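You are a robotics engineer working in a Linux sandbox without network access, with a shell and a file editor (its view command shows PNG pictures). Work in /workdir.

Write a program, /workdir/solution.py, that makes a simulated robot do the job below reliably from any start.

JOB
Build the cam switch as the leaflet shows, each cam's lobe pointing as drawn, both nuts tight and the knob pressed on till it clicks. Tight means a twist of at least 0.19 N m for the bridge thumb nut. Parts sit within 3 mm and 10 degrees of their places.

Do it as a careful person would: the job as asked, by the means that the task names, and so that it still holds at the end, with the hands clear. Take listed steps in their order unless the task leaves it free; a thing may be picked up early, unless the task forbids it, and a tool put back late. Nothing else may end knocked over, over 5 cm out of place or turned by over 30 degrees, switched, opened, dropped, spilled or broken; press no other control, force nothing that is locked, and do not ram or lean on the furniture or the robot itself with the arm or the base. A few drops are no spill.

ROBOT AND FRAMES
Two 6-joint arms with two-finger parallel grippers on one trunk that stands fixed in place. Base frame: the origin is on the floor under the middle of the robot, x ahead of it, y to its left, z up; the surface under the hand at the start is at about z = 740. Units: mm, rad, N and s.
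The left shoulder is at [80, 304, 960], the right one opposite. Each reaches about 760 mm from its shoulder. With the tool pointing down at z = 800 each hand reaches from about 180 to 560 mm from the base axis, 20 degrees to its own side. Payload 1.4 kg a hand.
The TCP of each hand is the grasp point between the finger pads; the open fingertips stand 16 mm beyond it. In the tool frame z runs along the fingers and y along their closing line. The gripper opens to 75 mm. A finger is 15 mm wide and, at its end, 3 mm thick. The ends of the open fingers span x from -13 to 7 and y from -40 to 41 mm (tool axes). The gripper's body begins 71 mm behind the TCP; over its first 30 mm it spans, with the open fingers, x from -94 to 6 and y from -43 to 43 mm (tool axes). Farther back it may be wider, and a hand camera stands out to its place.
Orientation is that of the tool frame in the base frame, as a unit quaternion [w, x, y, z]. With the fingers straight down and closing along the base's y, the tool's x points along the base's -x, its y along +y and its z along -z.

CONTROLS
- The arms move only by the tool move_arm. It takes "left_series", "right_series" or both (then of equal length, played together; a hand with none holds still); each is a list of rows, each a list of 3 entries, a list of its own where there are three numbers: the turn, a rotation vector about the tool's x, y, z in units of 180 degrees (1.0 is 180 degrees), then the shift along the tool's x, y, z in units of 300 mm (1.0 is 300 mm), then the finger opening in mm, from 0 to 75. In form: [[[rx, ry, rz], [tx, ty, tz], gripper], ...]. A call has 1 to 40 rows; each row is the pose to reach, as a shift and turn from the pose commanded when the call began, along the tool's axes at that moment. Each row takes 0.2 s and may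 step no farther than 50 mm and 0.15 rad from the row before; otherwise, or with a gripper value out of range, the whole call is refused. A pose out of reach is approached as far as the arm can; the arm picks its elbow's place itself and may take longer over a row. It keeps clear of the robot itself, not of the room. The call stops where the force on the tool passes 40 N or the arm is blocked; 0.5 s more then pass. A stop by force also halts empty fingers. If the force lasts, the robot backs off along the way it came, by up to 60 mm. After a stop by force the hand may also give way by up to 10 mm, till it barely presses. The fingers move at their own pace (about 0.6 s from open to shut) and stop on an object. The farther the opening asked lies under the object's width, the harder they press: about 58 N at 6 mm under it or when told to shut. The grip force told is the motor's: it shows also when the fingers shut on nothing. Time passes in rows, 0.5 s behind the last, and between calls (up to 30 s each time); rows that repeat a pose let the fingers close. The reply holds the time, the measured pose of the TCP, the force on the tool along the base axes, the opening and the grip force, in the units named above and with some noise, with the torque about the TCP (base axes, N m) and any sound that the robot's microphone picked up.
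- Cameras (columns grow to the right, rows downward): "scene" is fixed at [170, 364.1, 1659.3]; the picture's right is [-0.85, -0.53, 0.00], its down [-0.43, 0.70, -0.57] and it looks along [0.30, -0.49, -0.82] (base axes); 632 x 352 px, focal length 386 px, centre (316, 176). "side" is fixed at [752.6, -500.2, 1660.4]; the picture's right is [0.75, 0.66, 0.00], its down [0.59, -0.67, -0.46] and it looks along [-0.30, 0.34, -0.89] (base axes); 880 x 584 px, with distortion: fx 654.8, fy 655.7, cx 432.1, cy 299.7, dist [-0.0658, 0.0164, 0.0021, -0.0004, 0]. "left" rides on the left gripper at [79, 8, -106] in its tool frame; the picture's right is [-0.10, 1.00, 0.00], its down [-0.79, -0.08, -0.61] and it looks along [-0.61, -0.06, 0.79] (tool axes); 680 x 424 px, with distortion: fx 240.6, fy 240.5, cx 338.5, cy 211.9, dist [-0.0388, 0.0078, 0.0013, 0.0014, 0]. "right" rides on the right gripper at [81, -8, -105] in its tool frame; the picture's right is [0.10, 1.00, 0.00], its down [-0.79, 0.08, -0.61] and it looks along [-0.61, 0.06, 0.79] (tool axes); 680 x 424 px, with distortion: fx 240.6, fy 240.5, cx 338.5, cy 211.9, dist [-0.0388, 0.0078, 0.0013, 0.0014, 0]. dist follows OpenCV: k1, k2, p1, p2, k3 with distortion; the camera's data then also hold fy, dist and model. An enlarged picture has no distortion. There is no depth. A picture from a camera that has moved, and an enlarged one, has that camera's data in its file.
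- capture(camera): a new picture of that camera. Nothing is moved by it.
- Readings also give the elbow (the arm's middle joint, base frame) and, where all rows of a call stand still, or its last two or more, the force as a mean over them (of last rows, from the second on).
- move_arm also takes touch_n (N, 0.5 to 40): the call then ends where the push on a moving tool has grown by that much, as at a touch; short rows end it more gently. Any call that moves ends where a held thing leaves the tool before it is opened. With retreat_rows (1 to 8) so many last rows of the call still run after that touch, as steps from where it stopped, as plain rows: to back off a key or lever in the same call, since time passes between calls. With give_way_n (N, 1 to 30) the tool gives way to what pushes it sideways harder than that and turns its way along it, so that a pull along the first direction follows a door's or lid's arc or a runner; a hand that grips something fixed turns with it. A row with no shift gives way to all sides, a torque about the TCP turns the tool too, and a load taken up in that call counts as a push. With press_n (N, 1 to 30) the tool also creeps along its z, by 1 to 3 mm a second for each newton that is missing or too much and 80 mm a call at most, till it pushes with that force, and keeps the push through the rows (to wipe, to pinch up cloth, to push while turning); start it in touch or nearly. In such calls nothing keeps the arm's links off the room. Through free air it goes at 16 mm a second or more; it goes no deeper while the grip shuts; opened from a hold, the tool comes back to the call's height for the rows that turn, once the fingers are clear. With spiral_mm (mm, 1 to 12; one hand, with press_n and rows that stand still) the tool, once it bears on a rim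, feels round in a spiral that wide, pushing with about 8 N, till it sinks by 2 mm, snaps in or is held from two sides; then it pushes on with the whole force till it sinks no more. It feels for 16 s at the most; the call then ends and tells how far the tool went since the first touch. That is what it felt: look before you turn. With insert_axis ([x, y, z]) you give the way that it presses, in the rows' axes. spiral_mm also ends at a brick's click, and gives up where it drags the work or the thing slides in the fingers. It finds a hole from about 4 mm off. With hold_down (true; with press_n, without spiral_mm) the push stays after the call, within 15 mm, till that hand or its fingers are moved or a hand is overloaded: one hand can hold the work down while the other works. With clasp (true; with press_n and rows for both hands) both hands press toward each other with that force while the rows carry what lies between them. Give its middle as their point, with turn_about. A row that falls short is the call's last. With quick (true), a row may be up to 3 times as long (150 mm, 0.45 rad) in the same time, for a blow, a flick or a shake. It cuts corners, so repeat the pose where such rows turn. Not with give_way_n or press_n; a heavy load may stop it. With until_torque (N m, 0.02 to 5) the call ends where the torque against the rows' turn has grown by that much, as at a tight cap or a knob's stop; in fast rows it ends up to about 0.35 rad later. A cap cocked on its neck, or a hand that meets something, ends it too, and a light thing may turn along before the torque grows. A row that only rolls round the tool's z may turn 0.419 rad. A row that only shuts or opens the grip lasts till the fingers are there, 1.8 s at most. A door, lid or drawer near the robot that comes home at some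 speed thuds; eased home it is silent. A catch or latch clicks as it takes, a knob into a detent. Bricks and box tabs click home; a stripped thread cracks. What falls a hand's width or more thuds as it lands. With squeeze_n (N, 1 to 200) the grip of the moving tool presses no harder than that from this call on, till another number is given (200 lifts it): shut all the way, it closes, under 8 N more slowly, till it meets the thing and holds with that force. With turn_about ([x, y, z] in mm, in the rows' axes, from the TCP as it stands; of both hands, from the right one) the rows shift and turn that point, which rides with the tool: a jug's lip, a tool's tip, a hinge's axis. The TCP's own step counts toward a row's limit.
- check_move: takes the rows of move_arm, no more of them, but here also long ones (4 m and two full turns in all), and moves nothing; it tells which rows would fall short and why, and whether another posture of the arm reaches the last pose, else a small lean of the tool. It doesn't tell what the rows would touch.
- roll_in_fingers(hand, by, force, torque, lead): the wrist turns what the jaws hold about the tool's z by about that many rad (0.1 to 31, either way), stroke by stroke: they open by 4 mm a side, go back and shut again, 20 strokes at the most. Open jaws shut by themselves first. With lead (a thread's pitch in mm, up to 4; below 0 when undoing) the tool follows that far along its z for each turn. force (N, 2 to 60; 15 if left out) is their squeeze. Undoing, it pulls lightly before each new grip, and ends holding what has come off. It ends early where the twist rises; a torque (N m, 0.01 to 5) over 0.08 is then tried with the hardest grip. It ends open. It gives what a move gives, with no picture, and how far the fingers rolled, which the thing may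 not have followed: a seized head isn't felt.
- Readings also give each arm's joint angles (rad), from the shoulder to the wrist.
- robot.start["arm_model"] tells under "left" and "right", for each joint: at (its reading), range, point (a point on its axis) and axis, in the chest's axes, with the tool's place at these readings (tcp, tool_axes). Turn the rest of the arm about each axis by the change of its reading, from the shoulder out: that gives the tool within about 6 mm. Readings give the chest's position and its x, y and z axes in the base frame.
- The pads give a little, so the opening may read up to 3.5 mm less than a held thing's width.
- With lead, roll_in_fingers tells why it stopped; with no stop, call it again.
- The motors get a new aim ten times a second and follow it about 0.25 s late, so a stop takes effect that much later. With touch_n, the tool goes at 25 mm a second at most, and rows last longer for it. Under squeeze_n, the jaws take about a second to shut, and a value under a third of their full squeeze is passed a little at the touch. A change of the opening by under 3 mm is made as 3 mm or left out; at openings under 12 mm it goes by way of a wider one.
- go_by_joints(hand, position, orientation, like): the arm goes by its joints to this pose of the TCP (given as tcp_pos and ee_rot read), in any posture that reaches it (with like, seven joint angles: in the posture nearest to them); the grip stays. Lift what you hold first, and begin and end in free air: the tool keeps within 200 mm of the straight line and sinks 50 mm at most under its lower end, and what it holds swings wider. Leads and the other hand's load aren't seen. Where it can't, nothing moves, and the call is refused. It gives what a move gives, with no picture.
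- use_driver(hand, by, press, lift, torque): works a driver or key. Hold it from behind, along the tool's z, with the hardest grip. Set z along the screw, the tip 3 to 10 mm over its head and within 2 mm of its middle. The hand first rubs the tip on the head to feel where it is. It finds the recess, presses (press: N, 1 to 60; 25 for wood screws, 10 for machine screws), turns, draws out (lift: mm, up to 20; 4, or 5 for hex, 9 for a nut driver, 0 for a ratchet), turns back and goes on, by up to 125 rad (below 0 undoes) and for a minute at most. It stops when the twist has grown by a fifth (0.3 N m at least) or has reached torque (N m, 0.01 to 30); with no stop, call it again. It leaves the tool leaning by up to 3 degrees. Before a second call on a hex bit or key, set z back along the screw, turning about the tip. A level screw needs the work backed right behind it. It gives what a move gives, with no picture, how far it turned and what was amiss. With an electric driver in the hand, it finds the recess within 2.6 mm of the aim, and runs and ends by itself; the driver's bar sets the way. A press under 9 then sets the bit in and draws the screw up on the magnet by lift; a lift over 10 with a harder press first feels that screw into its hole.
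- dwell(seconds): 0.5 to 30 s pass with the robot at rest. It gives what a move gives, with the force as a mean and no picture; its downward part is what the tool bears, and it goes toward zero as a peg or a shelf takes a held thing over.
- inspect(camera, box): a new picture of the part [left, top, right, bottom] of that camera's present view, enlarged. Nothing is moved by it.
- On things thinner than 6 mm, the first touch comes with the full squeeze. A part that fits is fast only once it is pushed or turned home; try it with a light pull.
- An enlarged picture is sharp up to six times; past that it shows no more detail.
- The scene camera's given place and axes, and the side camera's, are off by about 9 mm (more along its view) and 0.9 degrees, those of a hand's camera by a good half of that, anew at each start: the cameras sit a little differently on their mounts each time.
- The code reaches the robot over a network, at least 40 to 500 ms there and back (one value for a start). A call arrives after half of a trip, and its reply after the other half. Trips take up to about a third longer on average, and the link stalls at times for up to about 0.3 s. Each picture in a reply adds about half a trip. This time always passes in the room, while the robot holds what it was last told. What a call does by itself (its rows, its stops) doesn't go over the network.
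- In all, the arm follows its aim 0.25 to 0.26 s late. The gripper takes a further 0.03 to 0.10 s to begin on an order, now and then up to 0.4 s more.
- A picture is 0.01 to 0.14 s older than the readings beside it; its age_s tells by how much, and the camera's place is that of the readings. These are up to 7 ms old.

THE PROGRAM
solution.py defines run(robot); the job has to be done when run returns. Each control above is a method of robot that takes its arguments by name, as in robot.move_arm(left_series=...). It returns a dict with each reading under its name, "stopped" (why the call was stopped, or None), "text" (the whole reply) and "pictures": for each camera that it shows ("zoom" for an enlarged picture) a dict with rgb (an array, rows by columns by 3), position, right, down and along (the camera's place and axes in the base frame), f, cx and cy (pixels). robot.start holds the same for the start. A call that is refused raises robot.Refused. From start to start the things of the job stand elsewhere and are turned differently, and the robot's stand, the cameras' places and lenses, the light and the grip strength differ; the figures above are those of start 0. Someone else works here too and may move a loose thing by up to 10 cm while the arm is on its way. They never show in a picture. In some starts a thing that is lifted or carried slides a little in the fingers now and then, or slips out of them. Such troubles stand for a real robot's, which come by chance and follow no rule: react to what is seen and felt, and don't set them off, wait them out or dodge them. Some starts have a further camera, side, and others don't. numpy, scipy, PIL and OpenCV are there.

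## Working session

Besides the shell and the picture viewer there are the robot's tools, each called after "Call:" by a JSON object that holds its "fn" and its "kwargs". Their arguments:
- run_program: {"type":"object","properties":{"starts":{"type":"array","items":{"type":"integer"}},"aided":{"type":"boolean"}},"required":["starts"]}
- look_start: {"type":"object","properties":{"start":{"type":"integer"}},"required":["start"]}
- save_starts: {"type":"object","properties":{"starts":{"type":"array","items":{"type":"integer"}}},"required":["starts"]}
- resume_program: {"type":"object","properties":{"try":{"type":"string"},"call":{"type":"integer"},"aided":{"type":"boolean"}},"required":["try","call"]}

Start 0 reads:
clock: 0.0
left_tcp_pos: [311.0, 366.3, 960.4]
left_ee_rot: [-0.011, -0.005, 1.0, 0.002]
left_force: [0.2, 0.3, -0.9]
left_ft_torque: [0.0, 0.01, -0.01]
left_gripper_width: 75.0
left_grasp_force: 0.1
left_joint angles: [-0.218, 0.138, 0.0, 1.759, 1.265, 1.58, -0.208]
left_elbow: [114.9, 311.9, 1220.9]
right_tcp_pos: [286.3, -274.0, 994.6]
right_ee_rot: [0.002, -0.005, 1.0, -0.001]
right_force: [0.6, -0.2, -1.3]
right_ft_torque: [0.0, -0.02, -0.01]
right_gripper_width: 75.0
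right_grasp_force: 0.0
right_joint angles: [0.098, -0.003, 0.0, 1.772, 1.372, 1.573, 0.089]
right_elbow: [78.9, -298.0, 1223.9]
chest position: [-0.1, 0.1, 960.1]
chest axes: [[1.0, 0.0, 0.0], [0.0, 1.0, 0.0], [0.0, 0.0, 1.0]]
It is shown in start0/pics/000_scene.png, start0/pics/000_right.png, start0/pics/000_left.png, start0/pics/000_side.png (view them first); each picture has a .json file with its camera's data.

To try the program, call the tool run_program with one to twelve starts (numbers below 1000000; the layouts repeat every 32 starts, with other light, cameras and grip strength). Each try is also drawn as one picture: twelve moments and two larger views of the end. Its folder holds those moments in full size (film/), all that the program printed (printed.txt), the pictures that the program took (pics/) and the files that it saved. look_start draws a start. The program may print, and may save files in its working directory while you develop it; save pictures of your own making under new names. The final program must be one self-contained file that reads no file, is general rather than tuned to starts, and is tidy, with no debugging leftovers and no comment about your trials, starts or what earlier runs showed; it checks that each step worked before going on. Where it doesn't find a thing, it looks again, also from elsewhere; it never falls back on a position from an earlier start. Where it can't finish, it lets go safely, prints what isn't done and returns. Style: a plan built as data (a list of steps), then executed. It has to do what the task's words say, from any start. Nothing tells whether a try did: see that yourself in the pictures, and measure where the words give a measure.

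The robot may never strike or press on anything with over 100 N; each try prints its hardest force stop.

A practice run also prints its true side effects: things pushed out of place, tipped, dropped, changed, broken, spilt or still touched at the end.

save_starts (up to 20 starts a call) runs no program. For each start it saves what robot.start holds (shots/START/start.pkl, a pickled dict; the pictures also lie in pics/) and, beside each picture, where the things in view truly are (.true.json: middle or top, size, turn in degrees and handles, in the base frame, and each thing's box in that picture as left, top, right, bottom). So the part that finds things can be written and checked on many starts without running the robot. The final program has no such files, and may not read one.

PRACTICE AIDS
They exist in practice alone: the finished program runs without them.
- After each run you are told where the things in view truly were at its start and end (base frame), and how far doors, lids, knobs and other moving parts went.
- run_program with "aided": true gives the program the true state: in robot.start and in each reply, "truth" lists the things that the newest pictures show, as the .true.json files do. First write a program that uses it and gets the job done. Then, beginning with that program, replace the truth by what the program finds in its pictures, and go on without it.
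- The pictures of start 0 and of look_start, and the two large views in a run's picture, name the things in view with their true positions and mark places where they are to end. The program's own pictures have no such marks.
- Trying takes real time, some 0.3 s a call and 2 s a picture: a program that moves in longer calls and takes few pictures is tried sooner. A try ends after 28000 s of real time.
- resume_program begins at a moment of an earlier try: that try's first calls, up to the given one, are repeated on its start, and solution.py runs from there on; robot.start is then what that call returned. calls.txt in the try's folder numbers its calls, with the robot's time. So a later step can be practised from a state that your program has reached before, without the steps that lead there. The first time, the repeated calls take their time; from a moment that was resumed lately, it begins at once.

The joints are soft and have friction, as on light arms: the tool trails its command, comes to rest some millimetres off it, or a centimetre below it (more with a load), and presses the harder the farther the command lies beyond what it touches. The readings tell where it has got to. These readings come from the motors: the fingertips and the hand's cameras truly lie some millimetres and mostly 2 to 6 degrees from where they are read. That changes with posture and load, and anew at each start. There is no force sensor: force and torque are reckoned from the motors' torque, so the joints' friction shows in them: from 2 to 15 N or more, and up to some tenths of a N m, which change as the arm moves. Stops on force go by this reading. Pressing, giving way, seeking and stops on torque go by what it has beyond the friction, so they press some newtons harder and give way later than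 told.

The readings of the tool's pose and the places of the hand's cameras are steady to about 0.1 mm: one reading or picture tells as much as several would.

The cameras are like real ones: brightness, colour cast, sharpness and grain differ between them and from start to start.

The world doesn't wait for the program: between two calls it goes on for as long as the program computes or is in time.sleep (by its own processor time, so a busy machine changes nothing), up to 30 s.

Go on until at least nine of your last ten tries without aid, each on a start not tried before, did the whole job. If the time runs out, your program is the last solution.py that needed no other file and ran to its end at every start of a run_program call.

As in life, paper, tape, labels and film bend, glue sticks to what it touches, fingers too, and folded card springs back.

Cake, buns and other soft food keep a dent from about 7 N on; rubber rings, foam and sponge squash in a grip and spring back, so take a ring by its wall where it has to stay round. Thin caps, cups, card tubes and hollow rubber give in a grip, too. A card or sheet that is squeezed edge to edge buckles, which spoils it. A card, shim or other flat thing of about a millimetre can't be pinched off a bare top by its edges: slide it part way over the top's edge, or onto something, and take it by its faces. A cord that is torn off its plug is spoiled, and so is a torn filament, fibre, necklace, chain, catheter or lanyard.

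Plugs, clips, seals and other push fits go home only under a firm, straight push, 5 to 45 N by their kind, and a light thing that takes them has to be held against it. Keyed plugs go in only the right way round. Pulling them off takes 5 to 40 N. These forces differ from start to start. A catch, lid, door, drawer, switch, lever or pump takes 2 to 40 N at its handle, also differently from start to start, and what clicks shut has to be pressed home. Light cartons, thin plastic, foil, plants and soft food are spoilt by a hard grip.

```bash
cd /workdir; ls -laR . | head -50; nproc; free -g; python3 -V; python3 -c "import cv2, scipy, numpy; print(cv2.__version__, scipy.__version__, numpy.__version__)"; for f in start0/pics/*.json; do echo $f; cat $f; echo; done
```

```text
.:
total 16
drwxr-xr-x  4 agent agent 4096 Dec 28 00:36 .
drwxr-xr-x 22 root  root  4096 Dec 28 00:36 ..
drwxr-xr-x  2 agent agent 4096 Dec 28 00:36 pics
drwxr-xr-x  3 agent agent 4096 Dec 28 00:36 start0

./pics:
total 8
drwxr-xr-x 2 agent agent 4096 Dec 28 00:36 .
drwxr-xr-x 4 agent agent 4096 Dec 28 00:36 ..

./start0:
total 12
drwxr-xr-x 3 agent agent 4096 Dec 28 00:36 .
drwxr-xr-x 4 agent agent 4096 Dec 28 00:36 ..
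drwxr-xr-x 2 agent agent 4096 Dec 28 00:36 pics

./start0/pics:
total 1760
drwxr-xr-x 2 agent agent   4096 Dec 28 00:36 .
drwxr-xr-x 3 agent agent   4096 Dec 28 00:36 ..
-rw-r--r-- 1 agent agent    273 Jan  1  1970 000_left.json
-rw-r--r-- 1 agent agent 377586 Jan  1  1970 000_left.png
-rw-r--r-- 1 agent agent    276 Jan  1  1970 000_right.json
-rw-r--r-- 1 agent agent 335811 Jan  1  1970 000_right.png
-rw-r--r-- 1 agent agent    197 Jan  1  1970 000_scene.json
-rw-r--r-- 1 agent agent 357957 Jan  1  1970 000_scene.png
-rw-r--r-- 1 agent agent    274 Jan  1  1970 000_side.json
-rw-r--r-- 1 agent agent 699365 Jan  1  1970 000_side.png
2
               total        used        free      shared  buff/cache   available
Mem:               3           0           3           0           0           3
Swap:              0           0           0
Python 3.13.15
4.12.0 1.16.1 2.3.5
start0/pics/000_left.json
{"position": [233.0, 373.7, 1069.1], "right": [0.0865, 0.9962, 0.0023], "down": [0.8014, -0.071, 0.594], "along": [0.5919, -0.0495, -0.8045], "f": 240.6, "cx": 338.5, "cy": 211.9, "fy": 240.5, "dist": [-0.0388, 0.0078, 0.0013, 0.0014, 0], "model": "radial", "age_s": 0.013}
start0/pics/000_right.json
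{"position": [206.1, -282.0, 1100.5], "right": [-0.1057, 0.9944, -0.0013], "down": [0.7847, 0.0842, 0.6141], "along": [0.6108, 0.0639, -0.7893], "f": 240.6, "cx": 338.5, "cy": 211.9, "fy": 240.5, "dist": [-0.0388, 0.0078, 0.0013, 0.0014, 0], "model": "radial", "age_s": 0.018}
start0/pics/000_scene.json
{"position": [170.0, 364.1, 1659.3], "right": [-0.8504, -0.5261, 0.0], "down": [-0.4317, 0.6978, -0.5717], "along": [0.3008, -0.4861, -0.8205], "f": 386.1, "cx": 316.0, "cy": 176.0, "age_s": 0.102}
start0/pics/000_side.json
{"position": [752.6, -500.2, 1660.4], "right": [0.7494, 0.6621, 0.0], "down": [0.5891, -0.6668, -0.4563], "along": [-0.3021, 0.342, -0.8898], "f": 654.8, "cx": 432.1, "cy": 299.7, "fy": 655.7, "dist": [-0.0658, 0.0164, 0.0021, -0.0004, 0], "model": "radial", "age_s": 0.111}
```

View /workdir/start0/pics/000_scene.png

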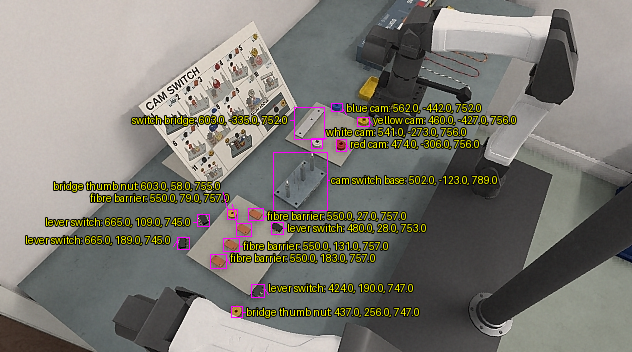

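View /workdir/start0/pics/000_right.png

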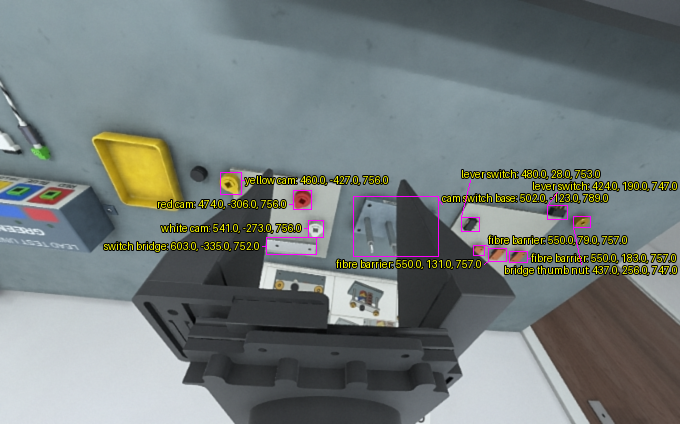

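View /workdir/start0/pics/000_left.png

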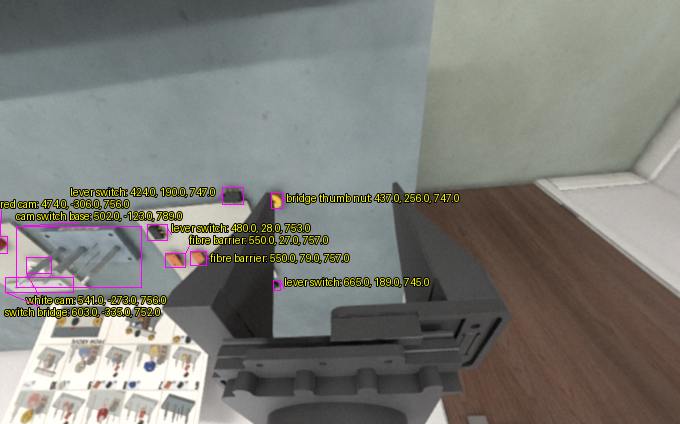

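View /workdir/start0/pics/000_side.png

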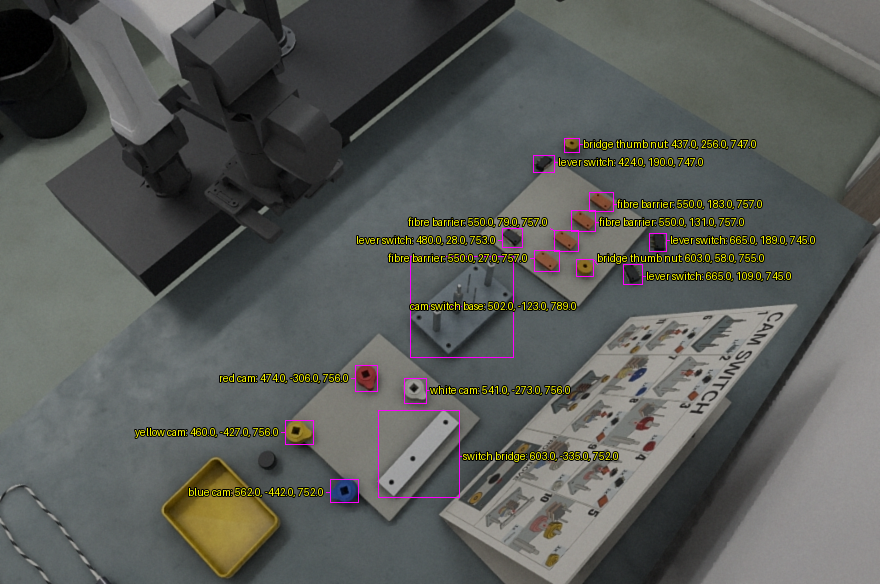

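Call:
{"fn": "save_starts", "kwargs": {"starts": [0,1,2,3,4,5,6,7,8,9,10,11,12,13,14,15]}}

```text
shots/0: start.pkl, pics/000_scene.true.json, pics/000_right.true.json, pics/000_left.true.json, pics/000_side.true.json
shots/1: start.pkl, pics/000_scene.true.json, pics/000_right.true.json, pics/000_left.true.json, pics/000_side.true.json
shots/2: start.pkl, pics/000_scene.true.json, pics/000_right.true.json, pics/000_left.true.json, pics/000_side.true.json
shots/3: start.pkl, pics/000_scene.true.json, pics/000_right.true.json, pics/000_left.true.json, pics/000_side.true.json
shots/4: start.pkl, pics/000_scene.true.json, pics/000_right.true.json, pics/000_left.true.json, pics/000_side.true.json
shots/5: start.pkl, pics/000_scene.true.json, pics/000_right.true.json, pics/000_left.true.json, pics/000_side.true.json
shots/6: start.pkl, pics/000_scene.true.json, pics/000_right.true.json, pics/000_left.true.json, pics/000_side.true.json
shots/7: start.pkl, pics/000_scene.true.json, pics/000_right.true.json, pics/000_left.true.json, pics/000_side.true.json
shots/8: start.pkl, pics/000_scene.true.json, pics/000_right.true.json, pics/000_left.true.json, pics/000_side.true.json
shots/9: start.pkl, pics/000_scene.true.json, pics/000_right.true.json, pics/000_left.true.json, pics/000_side.true.json
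shots/10: start.pkl, pics/000_scene.true.json, pics/000_right.true.json, pics/000_left.true.json, pics/000_side.true.json
shots/11: start.pkl, pics/000_scene.true.json, pics/000_right.true.json, pics/000_left.true.json, pics/000_side.true.json
shots/12: start.pkl, pics/000_scene.true.json, pics/000_right.true.json, pics/000_left.true.json, pics/000_side.true.json
shots/13: start.pkl, pics/000_scene.true.json, pics/000_right.true.json, pics/000_left.true.json, pics/000_side.true.json
shots/14: start.pkl, pics/000_scene.true.json, pics/000_right.true.json, pics/000_left.true.json, pics/000_side.true.json
shots/15: start.pkl, pics/000_scene.true.json, pics/000_right.true.json, pics/000_left.true.json, pics/000_side.true.json
```

```bash
cd /workdir; ls -R shots/0; cat shots/0/pics/000_side.true.json; echo; python3 -c "
import pickle
d=pickle.load(open('shots/0/start.pkl','rb'))
for k,v in d.items():
    if k=='pictures':
        for c,p in v.items(): print(c,{a:(b if a!='rgb' else b.shape) for a,b in p.items()})
    else: print(k,':',v)
"
```

```text
shots/0:
pics
start.pkl

shots/0/pics:
000_left.json
000_left.png
000_left.true.json
000_right.json
000_right.png
000_right.true.json
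000_scene.json
000_scene.png
000_scene.true.json
000_side.json
000_side.png
000_side.true.json
{"time_s": 0.0, "things": [{"name": "cam switch base", "centre": [502.0, -123.0, 789.0], "size": [144.0, 84.0, 99.0], "yaw": -94.0, "tilt": 0, "foot_top_z": [740.0, 839.0], "box": [410, 256, 513, 357]}, {"name": "fibre barrier", "centre": [550.0, 183.0, 757.0], "size": [20.0, 34.0, 5.0], "yaw": -90.0, "tilt": 0, "foot_top_z": [755.0, 760.0], "box": [589, 192, 613, 211]}, {"name": "lever switch", "centre": [665.0, 189.0, 745.0], "size": [27.0, 28.0, 10.0], "yaw": 38.0, "tilt": 0, "foot_top_z": [740.0, 750.0], "box": [649, 233, 666, 251]}, {"name": "red cam", "centre": [474.0, -306.0, 756.0], "size": [37.0, 30.0, 15.0], "yaw": -25.0, "tilt": 0, "foot_top_z": [748.0, 763.0], "box": [355, 365, 377, 391]}, {"name": "fibre barrier", "centre": [550.0, 131.0, 757.0], "size": [20.0, 34.0, 5.0], "yaw": -90.0, "tilt": 0, "foot_top_z": [755.0, 760.0], "box": [571, 210, 595, 231]}, {"name": "lever switch", "centre": [665.0, 109.0, 745.0], "size": [27.0, 28.0, 10.0], "yaw": -117.0, "tilt": 0, "foot_top_z": [740.0, 750.0], "box": [623, 264, 642, 284]}, {"name": "yellow cam", "centre": [460.0, -427.0, 756.0], "size": [37.0, 30.0, 15.0], "yaw": 31.0, "tilt": 0, "foot_top_z": [748.0, 763.0], "box": [285, 420, 313, 444]}, {"name": "fibre barrier", "centre": [550.0, 79.0, 757.0], "size": [20.0, 34.0, 5.0], "yaw": -90.0, "tilt": 0, "foot_top_z": [755.0, 760.0], "box": [554, 230, 578, 251]}, {"name": "lever switch", "centre": [424.0, 190.0, 747.0], "size": [27.0, 28.0, 10.0], "yaw": 0.0, "tilt": 17, "foot_top_z": [738.0, 756.0], "box": [533, 155, 554, 172]}, {"name": "blue cam", "centre": [562.0, -442.0, 752.0], "size": [37.0, 30.0, 15.0], "yaw": -124.0, "tilt": 18, "foot_top_z": [738.0, 767.0], "box":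 [330, 479, 358, 502]}, {"name": "fibre barrier", "centre": [550.0, 27.0, 757.0], "size": [20.0, 34.0, 5.0], "yaw": -90.0, "tilt": 0, "foot_top_z": [755.0, 760.0], "box": [534, 250, 559, 271]}, {"name": "lever switch", "centre": [480.0, 28.0, 753.0], "size": [27.0, 28.0, 10.0], "yaw": -90.0, "tilt": 0, "foot_top_z": [748.0, 758.0], "box": [502, 228, 522, 247]}, {"name": "white cam", "centre": [541.0, -273.0, 756.0], "size": [37.0, 30.0, 15.0], "yaw": 0.0, "tilt": 0, "foot_top_z": [748.0, 763.0], "box": [404, 378, 426, 403]}, {"name": "switch bridge", "centre": [603.0, -335.0, 752.0], "size": [136.0, 30.0, 8.0], "yaw": -90.0, "tilt": 0, "foot_top_z": [748.0, 756.0], "box": [378, 410, 459, 497]}, {"name": "bridge thumb nut", "centre": [437.0, 256.0, 747.0], "size": [25.0, 24.0, 15.0], "yaw": -125.0, "tilt": 0, "foot_top_z": [740.0, 755.0], "box": [564, 138, 579, 152]}, {"name": "bridge thumb nut", "centre": [603.0, 58.0, 755.0], "size": [25.0, 24.0, 15.0], "yaw": 118.0, "tilt": 0, "foot_top_z": [748.0, 763.0], "box": [576, 259, 593, 276]}]}
stopped : None
text : clock: 0.0
left_tcp_pos: [311.0, 366.3, 960.4]
left_ee_rot: [-0.011, -0.005, 1.0, 0.002]
left_force: [0.2, 0.3, -0.9]
left_ft_torque: [0.0, 0.01, -0.01]
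left_gripper_width: 75.0
left_grasp_force: 0.1
left_joint angles: [-0.218, 0.138, 0.0, 1.759, 1.265, 1.58, -0.208]
left_elbow: [114.9, 311.9, 1220.9]
right_tcp_pos: [286.3, -274.0, 994.6]
right_ee_rot: [0.002, -0.005, 1.0, -0.001]
right_force: [0.6, -0.2, -1.3]
right_ft_torque: [0.0, -0.02, -0.01]
right_gripper_width: 75.0
right_grasp_force: 0.0
right_joint angles: [0.098, -0.003, 0.0, 1.772, 1.372, 1.573, 0.089]
right_elbow: [78.9, -298.0, 1223.9]
chest position: [-0.1, 0.1, 960.1]
chest axes: [[1.0, 0.0, 0.0], [0.0, 1.0, 0.0], [0.0, 0.0, 1.0]]
clock : 0.0
left_tcp_pos : [311.0, 366.3, 960.4]
left_ee_rot : [-0.011, -0.005, 1.0, 0.002]
left_force : [0.2, 0.3, -0.9]
left_ft_torque : [0.0, 0.01, -0.01]
left_gripper_width : 75.0
left_grasp_force : 0.1
left_joint angles : [-0.218, 0.138, 0.0, 1.759, 1.265, 1.58, -0.208]
left_elbow : [114.9, 311.9, 1220.9]
right_tcp_pos : [286.3, -274.0, 994.6]
right_ee_rot : [0.002, -0.005, 1.0, -0.001]
right_force : [0.6, -0.2, -1.3]
right_ft_torque : [0.0, -0.02, -0.01]
right_gripper_width : 75.0
right_grasp_force : 0.0
right_joint angles : [0.098, -0.003, 0.0, 1.772, 1.372, 1.573, 0.089]
right_elbow : [78.9, -298.0, 1223.9]
chest position : [-0.1, 0.1, 960.1]
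chest axes : [[1.0, 0.0, 0.0], [0.0, 1.0, 0.0], [0.0, 0.0, 1.0]]
scene {'position': array([ 170. ,  364.1, 1659.3]), 'right': array([-0.8504, -0.5261,  0.    ]), 'down': array([-0.4317,  0.6978, -0.5717]), 'along': array([ 0.3008, -0.4861, -0.8205]), 'f': 386.1, 'cx': 316.0, 'cy': 176.0, 'age_s': 0.102, 'rgb': (352, 632, 3)}
right {'position': array([ 206.1, -282. , 1100.5]), 'right': array([-0.1057,  0.9944, -0.0013]), 'down': array([0.7847, 0.0842, 0.6141]), 'along': array([ 0.6108,  0.0639, -0.7893]), 'f': 240.6, 'cx': 338.5, 'cy': 211.9, 'fy': 240.5, 'dist': array([-0.0388,  0.0078,  0.0013,  0.0014,  0.    ]), 'model': 'radial', 'age_s': 0.018, 'rgb': (424, 680, 3)}
left {'position': array([ 233. ,  373.7, 1069.1]), 'right': array([0.0865, 0.9962, 0.0023]), 'down': array([ 0.8014, -0.071 ,  0.594 ]), 'along': array([ 0.5919, -0.0495, -0.8045]), 'f': 240.6, 'cx': 338.5, 'cy': 211.9, 'fy': 240.5, 'dist': array([-0.0388,  0.0078,  0.0013,  0.0014,  0.    ]), 'model': 'radial', 'age_s': 0.013, 'rgb': (424, 680, 3)}
side {'position': array([ 752.6, -500.2, 1660.4]), 'right': array([0.7494, 0.6621, 0.    ]), 'down': array([ 0.5891, -0.6668, -0.4563]), 'along': array([-0.3021,  0.342 , -0.8898]), 'f': 654.8, 'cx': 432.1, 'cy': 299.7, 'fy': 655.7, 'dist': array([-0.0658,  0.0164,  0.0021, -0.0004,  0.    ]), 'model': 'radial', 'age_s': 0.111, 'rgb': (584, 880, 3)}
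arm_model : {'left': {'at': [-0.21782, 0.13788, 0.0, 1.75999, 1.26536, 1.57952, -0.20682], 'range': [[-2.58309, 3.01942], [-1.53589, 2.05949], [0.0, 0.0], [0.03491, 3.05433], [-1.53589, 1.53589], [0.03491, 3.10669], [-2.05949, 2.05949]], 'point': [[60.0, 300.0, -40.9], [79.5, 304.3, 0.0], [79.5, 304.3, 0.0], [114.9, 312.1, 261.5], [360.3, 366.5, 239.6], [397.3, 374.7, 164.8], [357.9, 366.3, 130.3]], 'axis': [[0.0, 0.0, -1.0], [-0.2162, 0.9764, 0.0], [0.0, 0.0, 0.0], [-0.2162, 0.9764, 0.0], [-0.2162, 0.9764, 0.0], [0.9761, 0.2161, -0.0216], [0.023, -0.0038, 0.9997]], 'slides': [False, False, False, False, False, False, False], 'tcp': [310.9, 366.3, 0.4], 'tool_axes': [[-0.9997, -0.011, 0.023], [-0.0109, 0.9999, 0.0041], [-0.023, 0.0038, -0.9997]]}, 'right': {'at': [0.09791, -0.00314, 0.0, 1.77081, 1.37148, 1.57254, 0.08971], 'range': [[-2.58309, 3.01942], [-1.53589, 2.05949], [0.0, 0.0], [0.03491, 3.05433], [-1.53589, 1.53589], [0.03491, 3.10669], [-2.05949, 2.05949]], 'point': [[60.0, -300.0, -40.9], [79.9, -298.0, 0.0], [79.9, -298.0, 0.0], [79.1, -298.1, 264.0], [329.9, -273.4, 274.9], [369.4, -269.6, 201.0], [330.1, -273.5, 165.6]], 'axis': [[0.0, 0.0, 1.0], [-0.0978, 0.9952, 0.0], [0.0, 0.0, 0.0], [-0.0978, 0.9952, 0.0], [-0.0978, 0.9952, 0.0], [-0.9952, -0.0978, -0.0025], [0.0026, -0.0015, -1.0]], 'slides': [False, False, False, False, False, False, False], 'tcp': [286.5, -274.1, 34.5], 'tool_axes': [[-1.0, -0.0082, -0.0026], [-0.0082, 1.0, -0.0016], [0.0026, -0.0015, -1.0]]}}
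```

Call:
{"fn": "save_starts", "kwargs": {"starts": [16,17,18,19,20,21,22,23,24,25,26,27,28,29,30,31]}}

```text
shots/16: start.pkl, pics/000_scene.true.json, pics/000_right.true.json, pics/000_left.true.json, pics/000_side.true.json
shots/17: start.pkl, pics/000_scene.true.json, pics/000_right.true.json, pics/000_left.true.json, pics/000_side.true.json
shots/18: start.pkl, pics/000_scene.true.json, pics/000_right.true.json, pics/000_left.true.json, pics/000_side.true.json
shots/19: start.pkl, pics/000_scene.true.json, pics/000_right.true.json, pics/000_left.true.json, pics/000_side.true.json
shots/20: start.pkl, pics/000_scene.true.json, pics/000_right.true.json, pics/000_left.true.json, pics/000_side.true.json
shots/21: start.pkl, pics/000_scene.true.json, pics/000_right.true.json, pics/000_left.true.json, pics/000_side.true.json
shots/22: start.pkl, pics/000_scene.true.json, pics/000_right.true.json, pics/000_left.true.json, pics/000_side.true.json
shots/23: start.pkl, pics/000_scene.true.json, pics/000_right.true.json, pics/000_left.true.json, pics/000_side.true.json
shots/24: start.pkl, pics/000_scene.true.json, pics/000_right.true.json, pics/000_left.true.json, pics/000_side.true.json
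shots/25: start.pkl, pics/000_scene.true.json, pics/000_right.true.json, pics/000_left.true.json, pics/000_side.true.json
shots/26: start.pkl, pics/000_scene.true.json, pics/000_right.true.json, pics/000_left.true.json, pics/000_side.true.json
shots/27: start.pkl, pics/000_scene.true.json, pics/000_right.true.json, pics/000_left.true.json, pics/000_side.true.json
shots/28: start.pkl, pics/000_scene.true.json, pics/000_right.true.json, pics/000_left.true.json, pics/000_side.true.json
shots/29: start.pkl, pics/000_scene.true.json, pics/000_right.true.json, pics/000_left.true.json, pics/000_side.true.json
shots/30: start.pkl, pics/000_scene.true.json, pics/000_right.true.json, pics/000_left.true.json, pics/000_side.true.json
shots/31: start.pkl, pics/000_scene.true.json, pics/000_right.true.json, pics/000_left.true.json, pics/000_side.true.json
```

```bash
cd /workdir; mkdir -p dev v; cat > dev/truth.py <<'E'
import json,glob,os
def truth(s):
    out={}
    for f in glob.glob(f'/workdir/shots/{s}/pics/*.true.json'):
        for t in json.load(open(f))['things']:
            out[(t['name'],tuple(t['centre']))]=t
    return sorted(out.values(),key=lambda t:(t['name'],t['centre'][1]))
if __name__=='__main__':
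    for s in range(32):
        print('---',s, [os.path.basename(f)[4:-4] for f in glob.glob(f'/workdir/shots/{s}/pics/*.png')])
        print('; '.join(f"{t['name'].replace('bridge thumb ','').replace('fibre ','').replace('lever ','').replace('cam switch ','').replace('switch ','')} {[int(x) for x in t['centre']]} y{int(t['yaw'])}"+(f" T{t['tilt']}" if t['tilt'] else '') for t in truth(s)))
E
python3 dev/truth.py
```

```text
--- 0 ['scene', 'left', 'right', 'side']
blue cam [562, -442, 752] y-124 T18; nut [603, 58, 755] y118; nut [437, 256, 747] y-125; base [502, -123, 789] y-94; barrier [550, 27, 757] y-90; barrier [550, 79, 757] y-90; barrier [550, 131, 757] y-90; barrier [550, 183, 757] y-90; switch [480, 28, 753] y-90; switch [665, 109, 745] y-117; switch [665, 189, 745] y38; switch [424, 190, 747] y0 T17; red cam [474, -306, 756] y-25; bridge [603, -335, 752] y-90; white cam [541, -273, 756] y0; yellow cam [460, -427, 756] y31
--- 1 ['scene', 'left', 'right', 'side']
blue cam [537, -310, 748] y146; nut [594, 190, 755] y174; nut [482, 386, 747] y71; base [502, 37, 789] y-55; barrier [550, 177, 757] y-90; barrier [550, 229, 757] y-90; barrier [550, 281, 757] y-90; barrier [550, 333, 757] y-90; switch [645, 193, 750] y132 T20; switch [467, 202, 753] y160; switch [605, 326, 753] y-173; switch [647, 388, 745] y-29; red cam [474, -138, 756] y69; bridge [606, -195, 752] y-176; white cam [541, -123, 756] y0; yellow cam [484, -226, 756] y119
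--- 2 ['scene', 'left', 'right', 'side']
blue cam [542, -169, 756] y153; nut [426, 321, 751] y110 T49; nut [634, 347, 755] y-3; base [487, 66, 789] y-107; barrier [550, 227, 757] y-90; barrier [550, 279, 757] y-90; barrier [550, 331, 757] y-90; barrier [550, 383, 757] y-90; switch [480, 228, 753] y-90; switch [480, 280, 753] y-90; switch [488, 390, 753] y-36; switch [494, 459, 745] y-130; red cam [477, -73, 756] y0; bridge [603, -135, 752] y-90; white cam [553, -102, 756] y66; yellow cam [477, -277, 748] y118
--- 3 ['scene', 'left', 'right', 'side']
blue cam [478, -262, 748] y-86; nut [644, 199, 749] y89 T11; nut [601, 445, 747] y1; base [542, 85, 789] y-77; barrier [550, 227, 757] y-90; barrier [550, 279, 757] y-90; barrier [550, 331, 757] y-90; barrier [550, 383, 757] y-90; switch [627, 262, 753] y12; switch [480, 332, 753] y-90; switch [429, 343, 751] y139 T23; switch [623, 393, 753] y128; red cam [438, -101, 756] y148; bridge [625, -146, 752] y95; white cam [541, -73, 756] y0; yellow cam [543, -239, 753] y-64 T20
--- 4 ['scene', 'left', 'right', 'side']
blue cam [612, -254, 756] y153; nut [422, 231, 752] y-96 T90; nut [480, 242, 755] y92; base [531, -4, 789] y-83; barrier [550, 127, 757] y-90; barrier [550, 179, 757] y-90; barrier [550, 231, 757] y-90; barrier [550, 283, 757] y-90; switch [598, 129, 753] y-56; switch [424, 287, 747] y-180 T16; switch [570, 330, 745] y-40; switch [504, 343, 745] y-161; red cam [532, -197, 756] y-94; bridge [481, -364, 744] y-8; white cam [584, -195, 756] y-66; yellow cam [443, -286, 756] y-80
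--- 5 ['scene', 'left', 'right', 'side']
blue cam [443, -185, 756] y-167; nut [609, 265, 755] y-90; nut [663, 308, 747] y70; base [535, 92, 789] y-117; barrier [550, 227, 757] y-90; barrier [550, 279, 757] y-90; barrier [550, 331, 757] y-90; barrier [550, 383, 757] y-90; switch [480, 228, 753] y-90; switch [502, 274, 753] y-84; switch [439, 316, 753] y-167; switch [516, 441, 745] y157; red cam [477, -73, 756] y0; bridge [603, -135, 752] y-90; white cam [533, -115, 756] y22; yellow cam [584, -290, 748] y9
--- 6 ['scene', 'left', 'right', 'side']
blue cam [565, -425, 748] y137; nut [630, 86, 755] y-43; nut [608, 241, 755] y55; base [526, -85, 789] y-68; barrier [550, 77, 757] y-90; barrier [550, 129, 757] y-90; barrier [550, 181, 757] y-90; barrier [550, 233, 757] y-90; switch [480, 78, 753] y-90; switch [467, 132, 753] y-79; switch [525, 288, 745] y25; switch [453, 303, 745] y77; red cam [435, -228, 756] y-107; bridge [603, -285, 752] y-90; white cam [526, -267, 756] y154; yellow cam [436, -405, 748] y173
--- 7 ['scene', 'left', 'right', 'side']
blue cam [492, -183, 756] y171; nut [465, 278, 755] y114; nut [661, 439, 747] y98; base [515, 79, 789] y-55; barrier [550, 227, 757] y-90; barrier [550, 279, 757] y-90; barrier [550, 331, 757] y-90; barrier [550, 383, 757] y-90; switch [629, 225, 753] y167; switch [642, 359, 750] y140 T25; switch [427, 379, 751] y-134 T20; switch [558, 451, 745] y-32; red cam [424, -103, 752] y81 T19; bridge [629, -175, 752] y84; white cam [511, -107, 756] y-77; yellow cam [561, -166, 756] y126
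--- 8 ['scene', 'left', 'right', 'side']
blue cam [483, -261, 748] y-23; nut [649, 285, 752] y-89 T90; nut [645, 382, 749] y-51 T10; base [517, 92, 789] y-104; barrier [550, 227, 757] y-90; barrier [550, 279, 757] y-90; barrier [550, 331, 757] y-90; barrier [550, 383, 757] y-90; switch [480, 228, 753] y-90; switch [458, 274, 753] y123; switch [459, 451, 745] y111; switch [547, 459, 745] y46; red cam [436, -94, 756] y-135; bridge [594, -241, 750] y-16 T10; white cam [543, -79, 756] y128; yellow cam [524, -151, 756] y-99
--- 9 ['scene', 'left', 'right', 'side']
blue cam [483, -355, 748] y-95; nut [479, 170, 755] y7; nut [574, 346, 747] y-87; base [490, -9, 789] y-90; barrier [550, 127, 757] y-90; barrier [550, 179, 757] y-90; barrier [550, 231, 757] y-90; barrier [550, 283, 757] y-90; switch [480, 129, 753] y-90; switch [428, 188, 751] y-72 T23; switch [632, 315, 750] y92 T42; switch [459, 319, 750] y148 T19; red cam [477, -173, 756] y0; bridge [633, -241, 752] y-104; white cam [555, -188, 756] y38; yellow cam [597, -387, 748] y-156
--- 10 ['scene', 'left', 'right', 'side']
blue cam [474, -208, 756] y3; nut [606, 231, 755] y-122; nut [442, 362, 755] y-171; base [517, 85, 789] y-56; barrier [550, 227, 757] y-90; barrier [550, 279, 757] y-90; barrier [550, 331, 757] y-90; barrier [550, 383, 757] y-90; switch [480, 228, 753] y-90; switch [480, 280, 753] y-90; switch [548, 433, 745] y-12; switch [447, 450, 745] y-80; red cam [426, -94, 753] y-48 T19; bridge [659, -200, 750] y35 T5; white cam [624, -91, 756] y-63; yellow cam [450, -279, 748] y24
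--- 11 ['scene', 'left', 'right', 'side']
blue cam [508, -295, 756] y0; nut [644, 111, 749] y29 T11; nut [551, 348, 747] y-139; base [507, -37, 789] y-82; barrier [550, 127, 757] y-90; barrier [550, 179, 757] y-90; barrier [550, 231, 757] y-90; barrier [550, 283, 757] y-90; switch [480, 128, 753] y-90; switch [480, 180, 753] y-90; switch [606, 321, 749] y-77 T25; switch [436, 349, 745] y171; red cam [423, -210, 752] y-123 T20; bridge [639, -239, 751] y78 T14; white cam [574, -197, 756] y-71; yellow cam [584, -377, 748] y24
--- 12 ['scene', 'left', 'right', 'side']
blue cam [537, -154, 756] y-138; nut [642, 247, 751] y40 T50; nut [441, 458, 747] y-110; base [484, 75, 789] y-103; barrier [550, 227, 757] y-90; barrier [550, 279, 757] y-90; barrier [550, 331, 757] y-90; barrier [550, 383, 757] y-90; switch [630, 201, 753] y-3; switch [478, 249, 753] y30; switch [567, 446, 745] y-58; switch [652, 457, 745] y158; red cam [477, -73, 756] y0; bridge [630, -220, 752] y-6; white cam [635, -125, 756] y-12; yellow cam [477, -133, 756] y0
--- 13 ['scene', 'left', 'right', 'side']
blue cam [518, -132, 756] y154; nut [631, 202, 755] y-72; nut [613, 444, 747] y-85; base [502, 87, 789] y-107; barrier [550, 227, 757] y-90; barrier [550, 279, 757] y-90; barrier [550, 331, 757] y-90; barrier [550, 383, 757] y-90; switch [480, 228, 753] y-90; switch [428, 316, 751] y59 T23; switch [492, 319, 753] y-104; switch [668, 422, 745] y89; red cam [435, -104, 756] y153; bridge [638, -197, 751] y-79 T16; white cam [541, -73, 756] y0; yellow cam [460, -277, 748] y111
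--- 14 ['scene', 'left', 'right', 'side']
blue cam [668, -73, 748] y33; nut [609, 365, 755] y-90; nut [644, 439, 749] y85 T11; base [496, 162, 789] y-81; barrier [550, 327, 757] y-90; barrier [550, 379, 757] y-90; barrier [550, 431, 757] y-90; barrier [550, 483, 757] y-90; switch [480, 329, 753] y-90; switch [480, 381, 753] y-90; switch [499, 546, 745] y-169; switch [563, 557, 745] y-58; red cam [476, 27, 756] y0; bridge [448, -34, 752] y-11; white cam [540, 27, 756] y0; yellow cam [440, -184, 748] y176
--- 15 ['scene', 'left', 'right', 'side']
blue cam [477, -317, 756] y70; nut [600, 156, 755] y83; nut [632, 293, 755] y119; base [510, -22, 789] y-80; barrier [550, 127, 757] y-90; barrier [550, 179, 757] y-90; barrier [550, 231, 757] y-90; barrier [550, 283, 757] y-90; switch [480, 128, 753] y-90; switch [454, 187, 753] y-136; switch [458, 243, 753] y-50; switch [468, 306, 753] y139; red cam [477, -173, 756] y0; bridge [603, -235, 752] y-90; white cam [541, -173, 756] y0; yellow cam [549, -267, 756] y-164
--- 16 ['scene', 'left', 'right', 'side']
blue cam [453, -160, 756] y-120; nut [481, 283, 755] y73; nut [548, 453, 747] y171; base [494, 76, 789] y-83; barrier [550, 227, 757] y-90; barrier [550, 279, 757] y-90; barrier [550, 331, 757] y-90; barrier [550, 383, 757] y-90; switch [480, 228, 753] y-90; switch [431, 330, 752] y79 T29; switch [630, 438, 745] y129; switch [443, 446, 745] y-125; red cam [477, -73, 756] y0; bridge [626, -173, 752] y-1; white cam [612, -95, 756] y-35; yellow cam [565, -240, 752] y165 T19
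--- 17 ['scene', 'left', 'right', 'side']
blue cam [492, -276, 756] y-94; nut [628, 193, 755] y-61; nut [437, 352, 755] y-115; base [525, 39, 789] y-113; barrier [550, 177, 757] y-90; barrier [550, 229, 757] y-90; barrier [550, 281, 757] y-90; barrier [550, 333, 757] y-90; switch [480, 178, 753] y-90; switch [429, 259, 750] y-14 T33; switch [654, 280, 745] y7; switch [584, 386, 745] y-93; red cam [429, -168, 754] y156 T23; bridge [640, -204, 751] y104 T13; white cam [635, -97, 756] y96; yellow cam [435, -225, 756] y-162
--- 18 ['scene', 'left', 'right', 'side']
blue cam [521, -435, 748] y70; nut [626, 83, 755] y-33; nut [499, 309, 747] y-3; base [544, -62, 789] y-80; barrier [550, 77, 757] y-90; barrier [550, 129, 757] y-90; barrier [550, 181, 757] y-90; barrier [550, 233, 757] y-90; switch [495, 122, 753] y-125; switch [430, 219, 750] y-178 T41; switch [614, 244, 753] y90; switch [563, 304, 745] y5; red cam [477, -223, 756] y0; bridge [603, -285, 752] y-90; white cam [550, -270, 756] y-42; yellow cam [673, -367, 748] y-137
--- 19 ['scene', 'left', 'right', 'side']
blue cam [464, -242, 752] y-140 T19; nut [599, 239, 755] y-49; nut [661, 364, 747] y-90; base [515, 70, 789] y-96; barrier [550, 227, 757] y-90; barrier [550, 279, 757] y-90; barrier [550, 331, 757] y-90; barrier [550, 383, 757] y-90; switch [480, 228, 753] y-90; switch [480, 280, 753] y-90; switch [521, 453, 745] y20; switch [597, 455, 745] y-29; red cam [477, -73, 756] y0; bridge [637, -178, 752] y179 T7; white cam [552, -112, 756] y-133; yellow cam [477, -162, 756] y79
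--- 20 ['scene', 'left', 'right', 'side']
blue cam [463, -341, 752] y44 T17; nut [643, 179, 751] y115 T49; nut [673, 265, 747] y-22; base [486, -36, 789] y-88; barrier [550, 127, 757] y-90; barrier [550, 179, 757] y-90; barrier [550, 231, 757] y-90; barrier [550, 283, 757] y-90; switch [480, 128, 753] y-90; switch [426, 265, 749] y9 T28; switch [606, 299, 753] y-44; switch [466, 343, 745] y142; red cam [477, -173, 756] y0; bridge [660, -340, 744] y70; white cam [546, -220, 756] y-148; yellow cam [531, -287, 756] y59
--- 21 ['scene', 'left', 'right', 'side']
blue cam [478, -343, 752] y104 T15; nut [490, 170, 755] y170; nut [490, 349, 747] y71; base [528, -21, 789] y-111; barrier [550, 127, 757] y-90; barrier [550, 179, 757] y-90; barrier [550, 231, 757] y-90; barrier [550, 283, 757] y-90; switch [622, 216, 753] y-177; switch [431, 225, 751] y36 T34; switch [422, 273, 747] y180 T14; switch [671, 309, 745] y8; red cam [437, -179, 756] y142; bridge [618, -231, 752] y88; white cam [541, -173, 756] y0; yellow cam [529, -311, 756] y-81
--- 22 ['scene', 'left', 'right', 'side']
blue cam [479, -316, 756] y21; nut [654, 111, 752] y-97 T90; nut [509, 291, 747] y176; base [492, -55, 789] y-79; barrier [550, 77, 757] y-90; barrier [550, 129, 757] y-90; barrier [550, 181, 757] y-90; barrier [550, 233, 757] y-90; switch [480, 78, 753] y-90; switch [500, 216, 753] y118; switch [431, 227, 752] y-106 T26; switch [634, 296, 745] y85; red cam [477, -223, 756] y0; bridge [562, -358, 752] y85; white cam [575, -244, 756] y34; yellow cam [445, -407, 748] y169
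--- 23 ['scene', 'left', 'right', 'side']
blue cam [573, -253, 748] y-28; nut [493, 290, 755] y-143; nut [662, 318, 747] y-168; base [541, 79, 789] y-71; barrier [550, 227, 757] y-90; barrier [550, 279, 757] y-90; barrier [550, 331, 757] y-90; barrier [550, 383, 757] y-90; switch [480, 228, 753] y-90; switch [426, 320, 749] y17 T27; switch [482, 351, 753] y19; switch [503, 450, 745] y-126; red cam [477, -73, 756] y0; bridge [603, -135, 752] y-90; white cam [549, -110, 756] y-41; yellow cam [486, -158, 756] y-116
--- 24 ['scene', 'left', 'right', 'side']
blue cam [444, -198, 756] y-84; nut [605, 225, 755] y-51; nut [634, 439, 747] y-108; base [529, 73, 789] y-92; barrier [550, 227, 757] y-90; barrier [550, 279, 757] y-90; barrier [550, 331, 757] y-90; barrier [550, 383, 757] y-90; switch [480, 228, 753] y-90; switch [431, 303, 752] y92 T30; switch [439, 394, 753] y64; switch [440, 457, 745] y-136; red cam [604, -126, 756] y-4; bridge [576, -229, 752] y121; white cam [534, -93, 756] y133; yellow cam [477, -133, 756] y0
--- 25 ['scene', 'left', 'right', 'side']
blue cam [637, -430, 748] y121; nut [607, 135, 755] y-10; nut [620, 307, 747] y108; base [479, -83, 789] y-105; barrier [550, 77, 757] y-90; barrier [550, 129, 757] y-90; barrier [550, 181, 757] y-90; barrier [550, 233, 757] y-90; switch [501, 84, 753] y152; switch [493, 145, 753] y60; switch [430, 162, 751] y-80 T27; switch [604, 207, 753] y150; red cam [477, -223, 756] y0; bridge [603, -285, 752] y-90; white cam [555, -278, 756] y109; yellow cam [468, -392, 752] y118 T16
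--- 26 ['scene', 'left', 'right', 'side']
blue cam [558, -191, 756] y156; nut [620, 232, 755] y-39; nut [444, 455, 747] y146; base [519, 108, 789] y-94; barrier [550, 227, 757] y-90; barrier [550, 279, 757] y-90; barrier [550, 331, 757] y-90; barrier [550, 383, 757] y-90; switch [504, 286, 753] y17; switch [437, 287, 753] y-20; switch [643, 294, 750] y-29 T23; switch [609, 445, 745] y-100; red cam [477, -73, 756] y0; bridge [647, -222, 750] y-66 T9; white cam [548, -94, 756] y33; yellow cam [535, -277, 748] y55
--- 27 ['scene', 'left', 'right', 'side']
blue cam [437, -459, 748] y-164; nut [609, 65, 755] y-90; nut [440, 247, 747] y5; base [510, -141, 789] y-98; barrier [550, 27, 757] y-90; barrier [550, 79, 757] y-90; barrier [550, 131, 757] y-90; barrier [550, 183, 757] y-90; switch [480, 80, 753] y-90; switch [668, 154, 745] y-70; switch [427, 172, 750] y-64 T21; switch [664, 247, 745] y-34; red cam [488, -305, 756] y-77; bridge [575, -436, 751] y-90 T6; white cam [545, -302, 756] y94; yellow cam [529, -443, 752] y-95 T16
--- 28 ['scene', 'left', 'right', 'side']
blue cam [443, -321, 756] y-65; nut [642, 148, 751] y-100 T50; nut [501, 287, 755] y53; base [526, 2, 789] y-86; barrier [550, 127, 757] y-90; barrier [550, 179, 757] y-90; barrier [550, 231, 757] y-90; barrier [550, 283, 757] y-90; switch [457, 156, 753] y-72; switch [424, 214, 747] y-180 T15; switch [604, 244, 753] y60; switch [442, 305, 753] y65; red cam [477, -173, 756] y0; bridge [633, -327, 752] y146; white cam [560, -194, 756] y170; yellow cam [449, -234, 756] y-142
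--- 29 ['scene', 'left', 'right', 'side']
blue cam [569, -339, 752] y-149 T24; nut [427, 288, 752] y174 T62; nut [551, 342, 747] y-143; base [537, -11, 789] y-66; barrier [550, 127, 757] y-90; barrier [550, 179, 757] y-90; barrier [550, 231, 757] y-90; barrier [550, 283, 757] y-90; switch [480, 128, 753] y-90; switch [610, 163, 753] y14; switch [453, 210, 753] y-53; switch [645, 330, 745] y40; red cam [477, -173, 756] y0; bridge [603, -235, 752] y-90; white cam [547, -198, 756] y77; yellow cam [436, -375, 748] y-101
--- 30 ['scene', 'left', 'right', 'side']
blue cam [521, -316, 756] y-157; nut [609, 148, 755] y57; nut [436, 197, 755] y-137; base [515, -44, 789] y-91; barrier [550, 127, 757] y-90; barrier [550, 179, 757] y-90; barrier [550, 231, 757] y-90; barrier [550, 283, 757] y-90; switch [480, 128, 753] y-90; switch [480, 232, 753] y-90; switch [429, 284, 751] y-118 T23; switch [563, 353, 745] y26; red cam [476, -173, 756] y0; bridge [668, -300, 749] y164 T4; white cam [540, -173, 756] y0; yellow cam [500, -233, 756] y-177
--- 31 ['scene', 'left', 'right', 'side']
blue cam [474, -475, 748] y-71; nut [622, 25, 755] y-60; nut [601, 182, 755] y-105; base [550, -135, 789] y-109; barrier [550, 27, 757] y-90; barrier [550, 79, 757] y-90; barrier [550, 131, 757] y-90; barrier [550, 183, 757] y-90; switch [503, 38, 753] y173; switch [504, 91, 753] y103; switch [430, 136, 751] y100 T25; switch [608, 296, 745] y-78; red cam [489, -283, 756] y-180; bridge [603, -335, 752] y-90; white cam [541, -273, 756] y0; yellow cam [535, -341, 756] y123
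```

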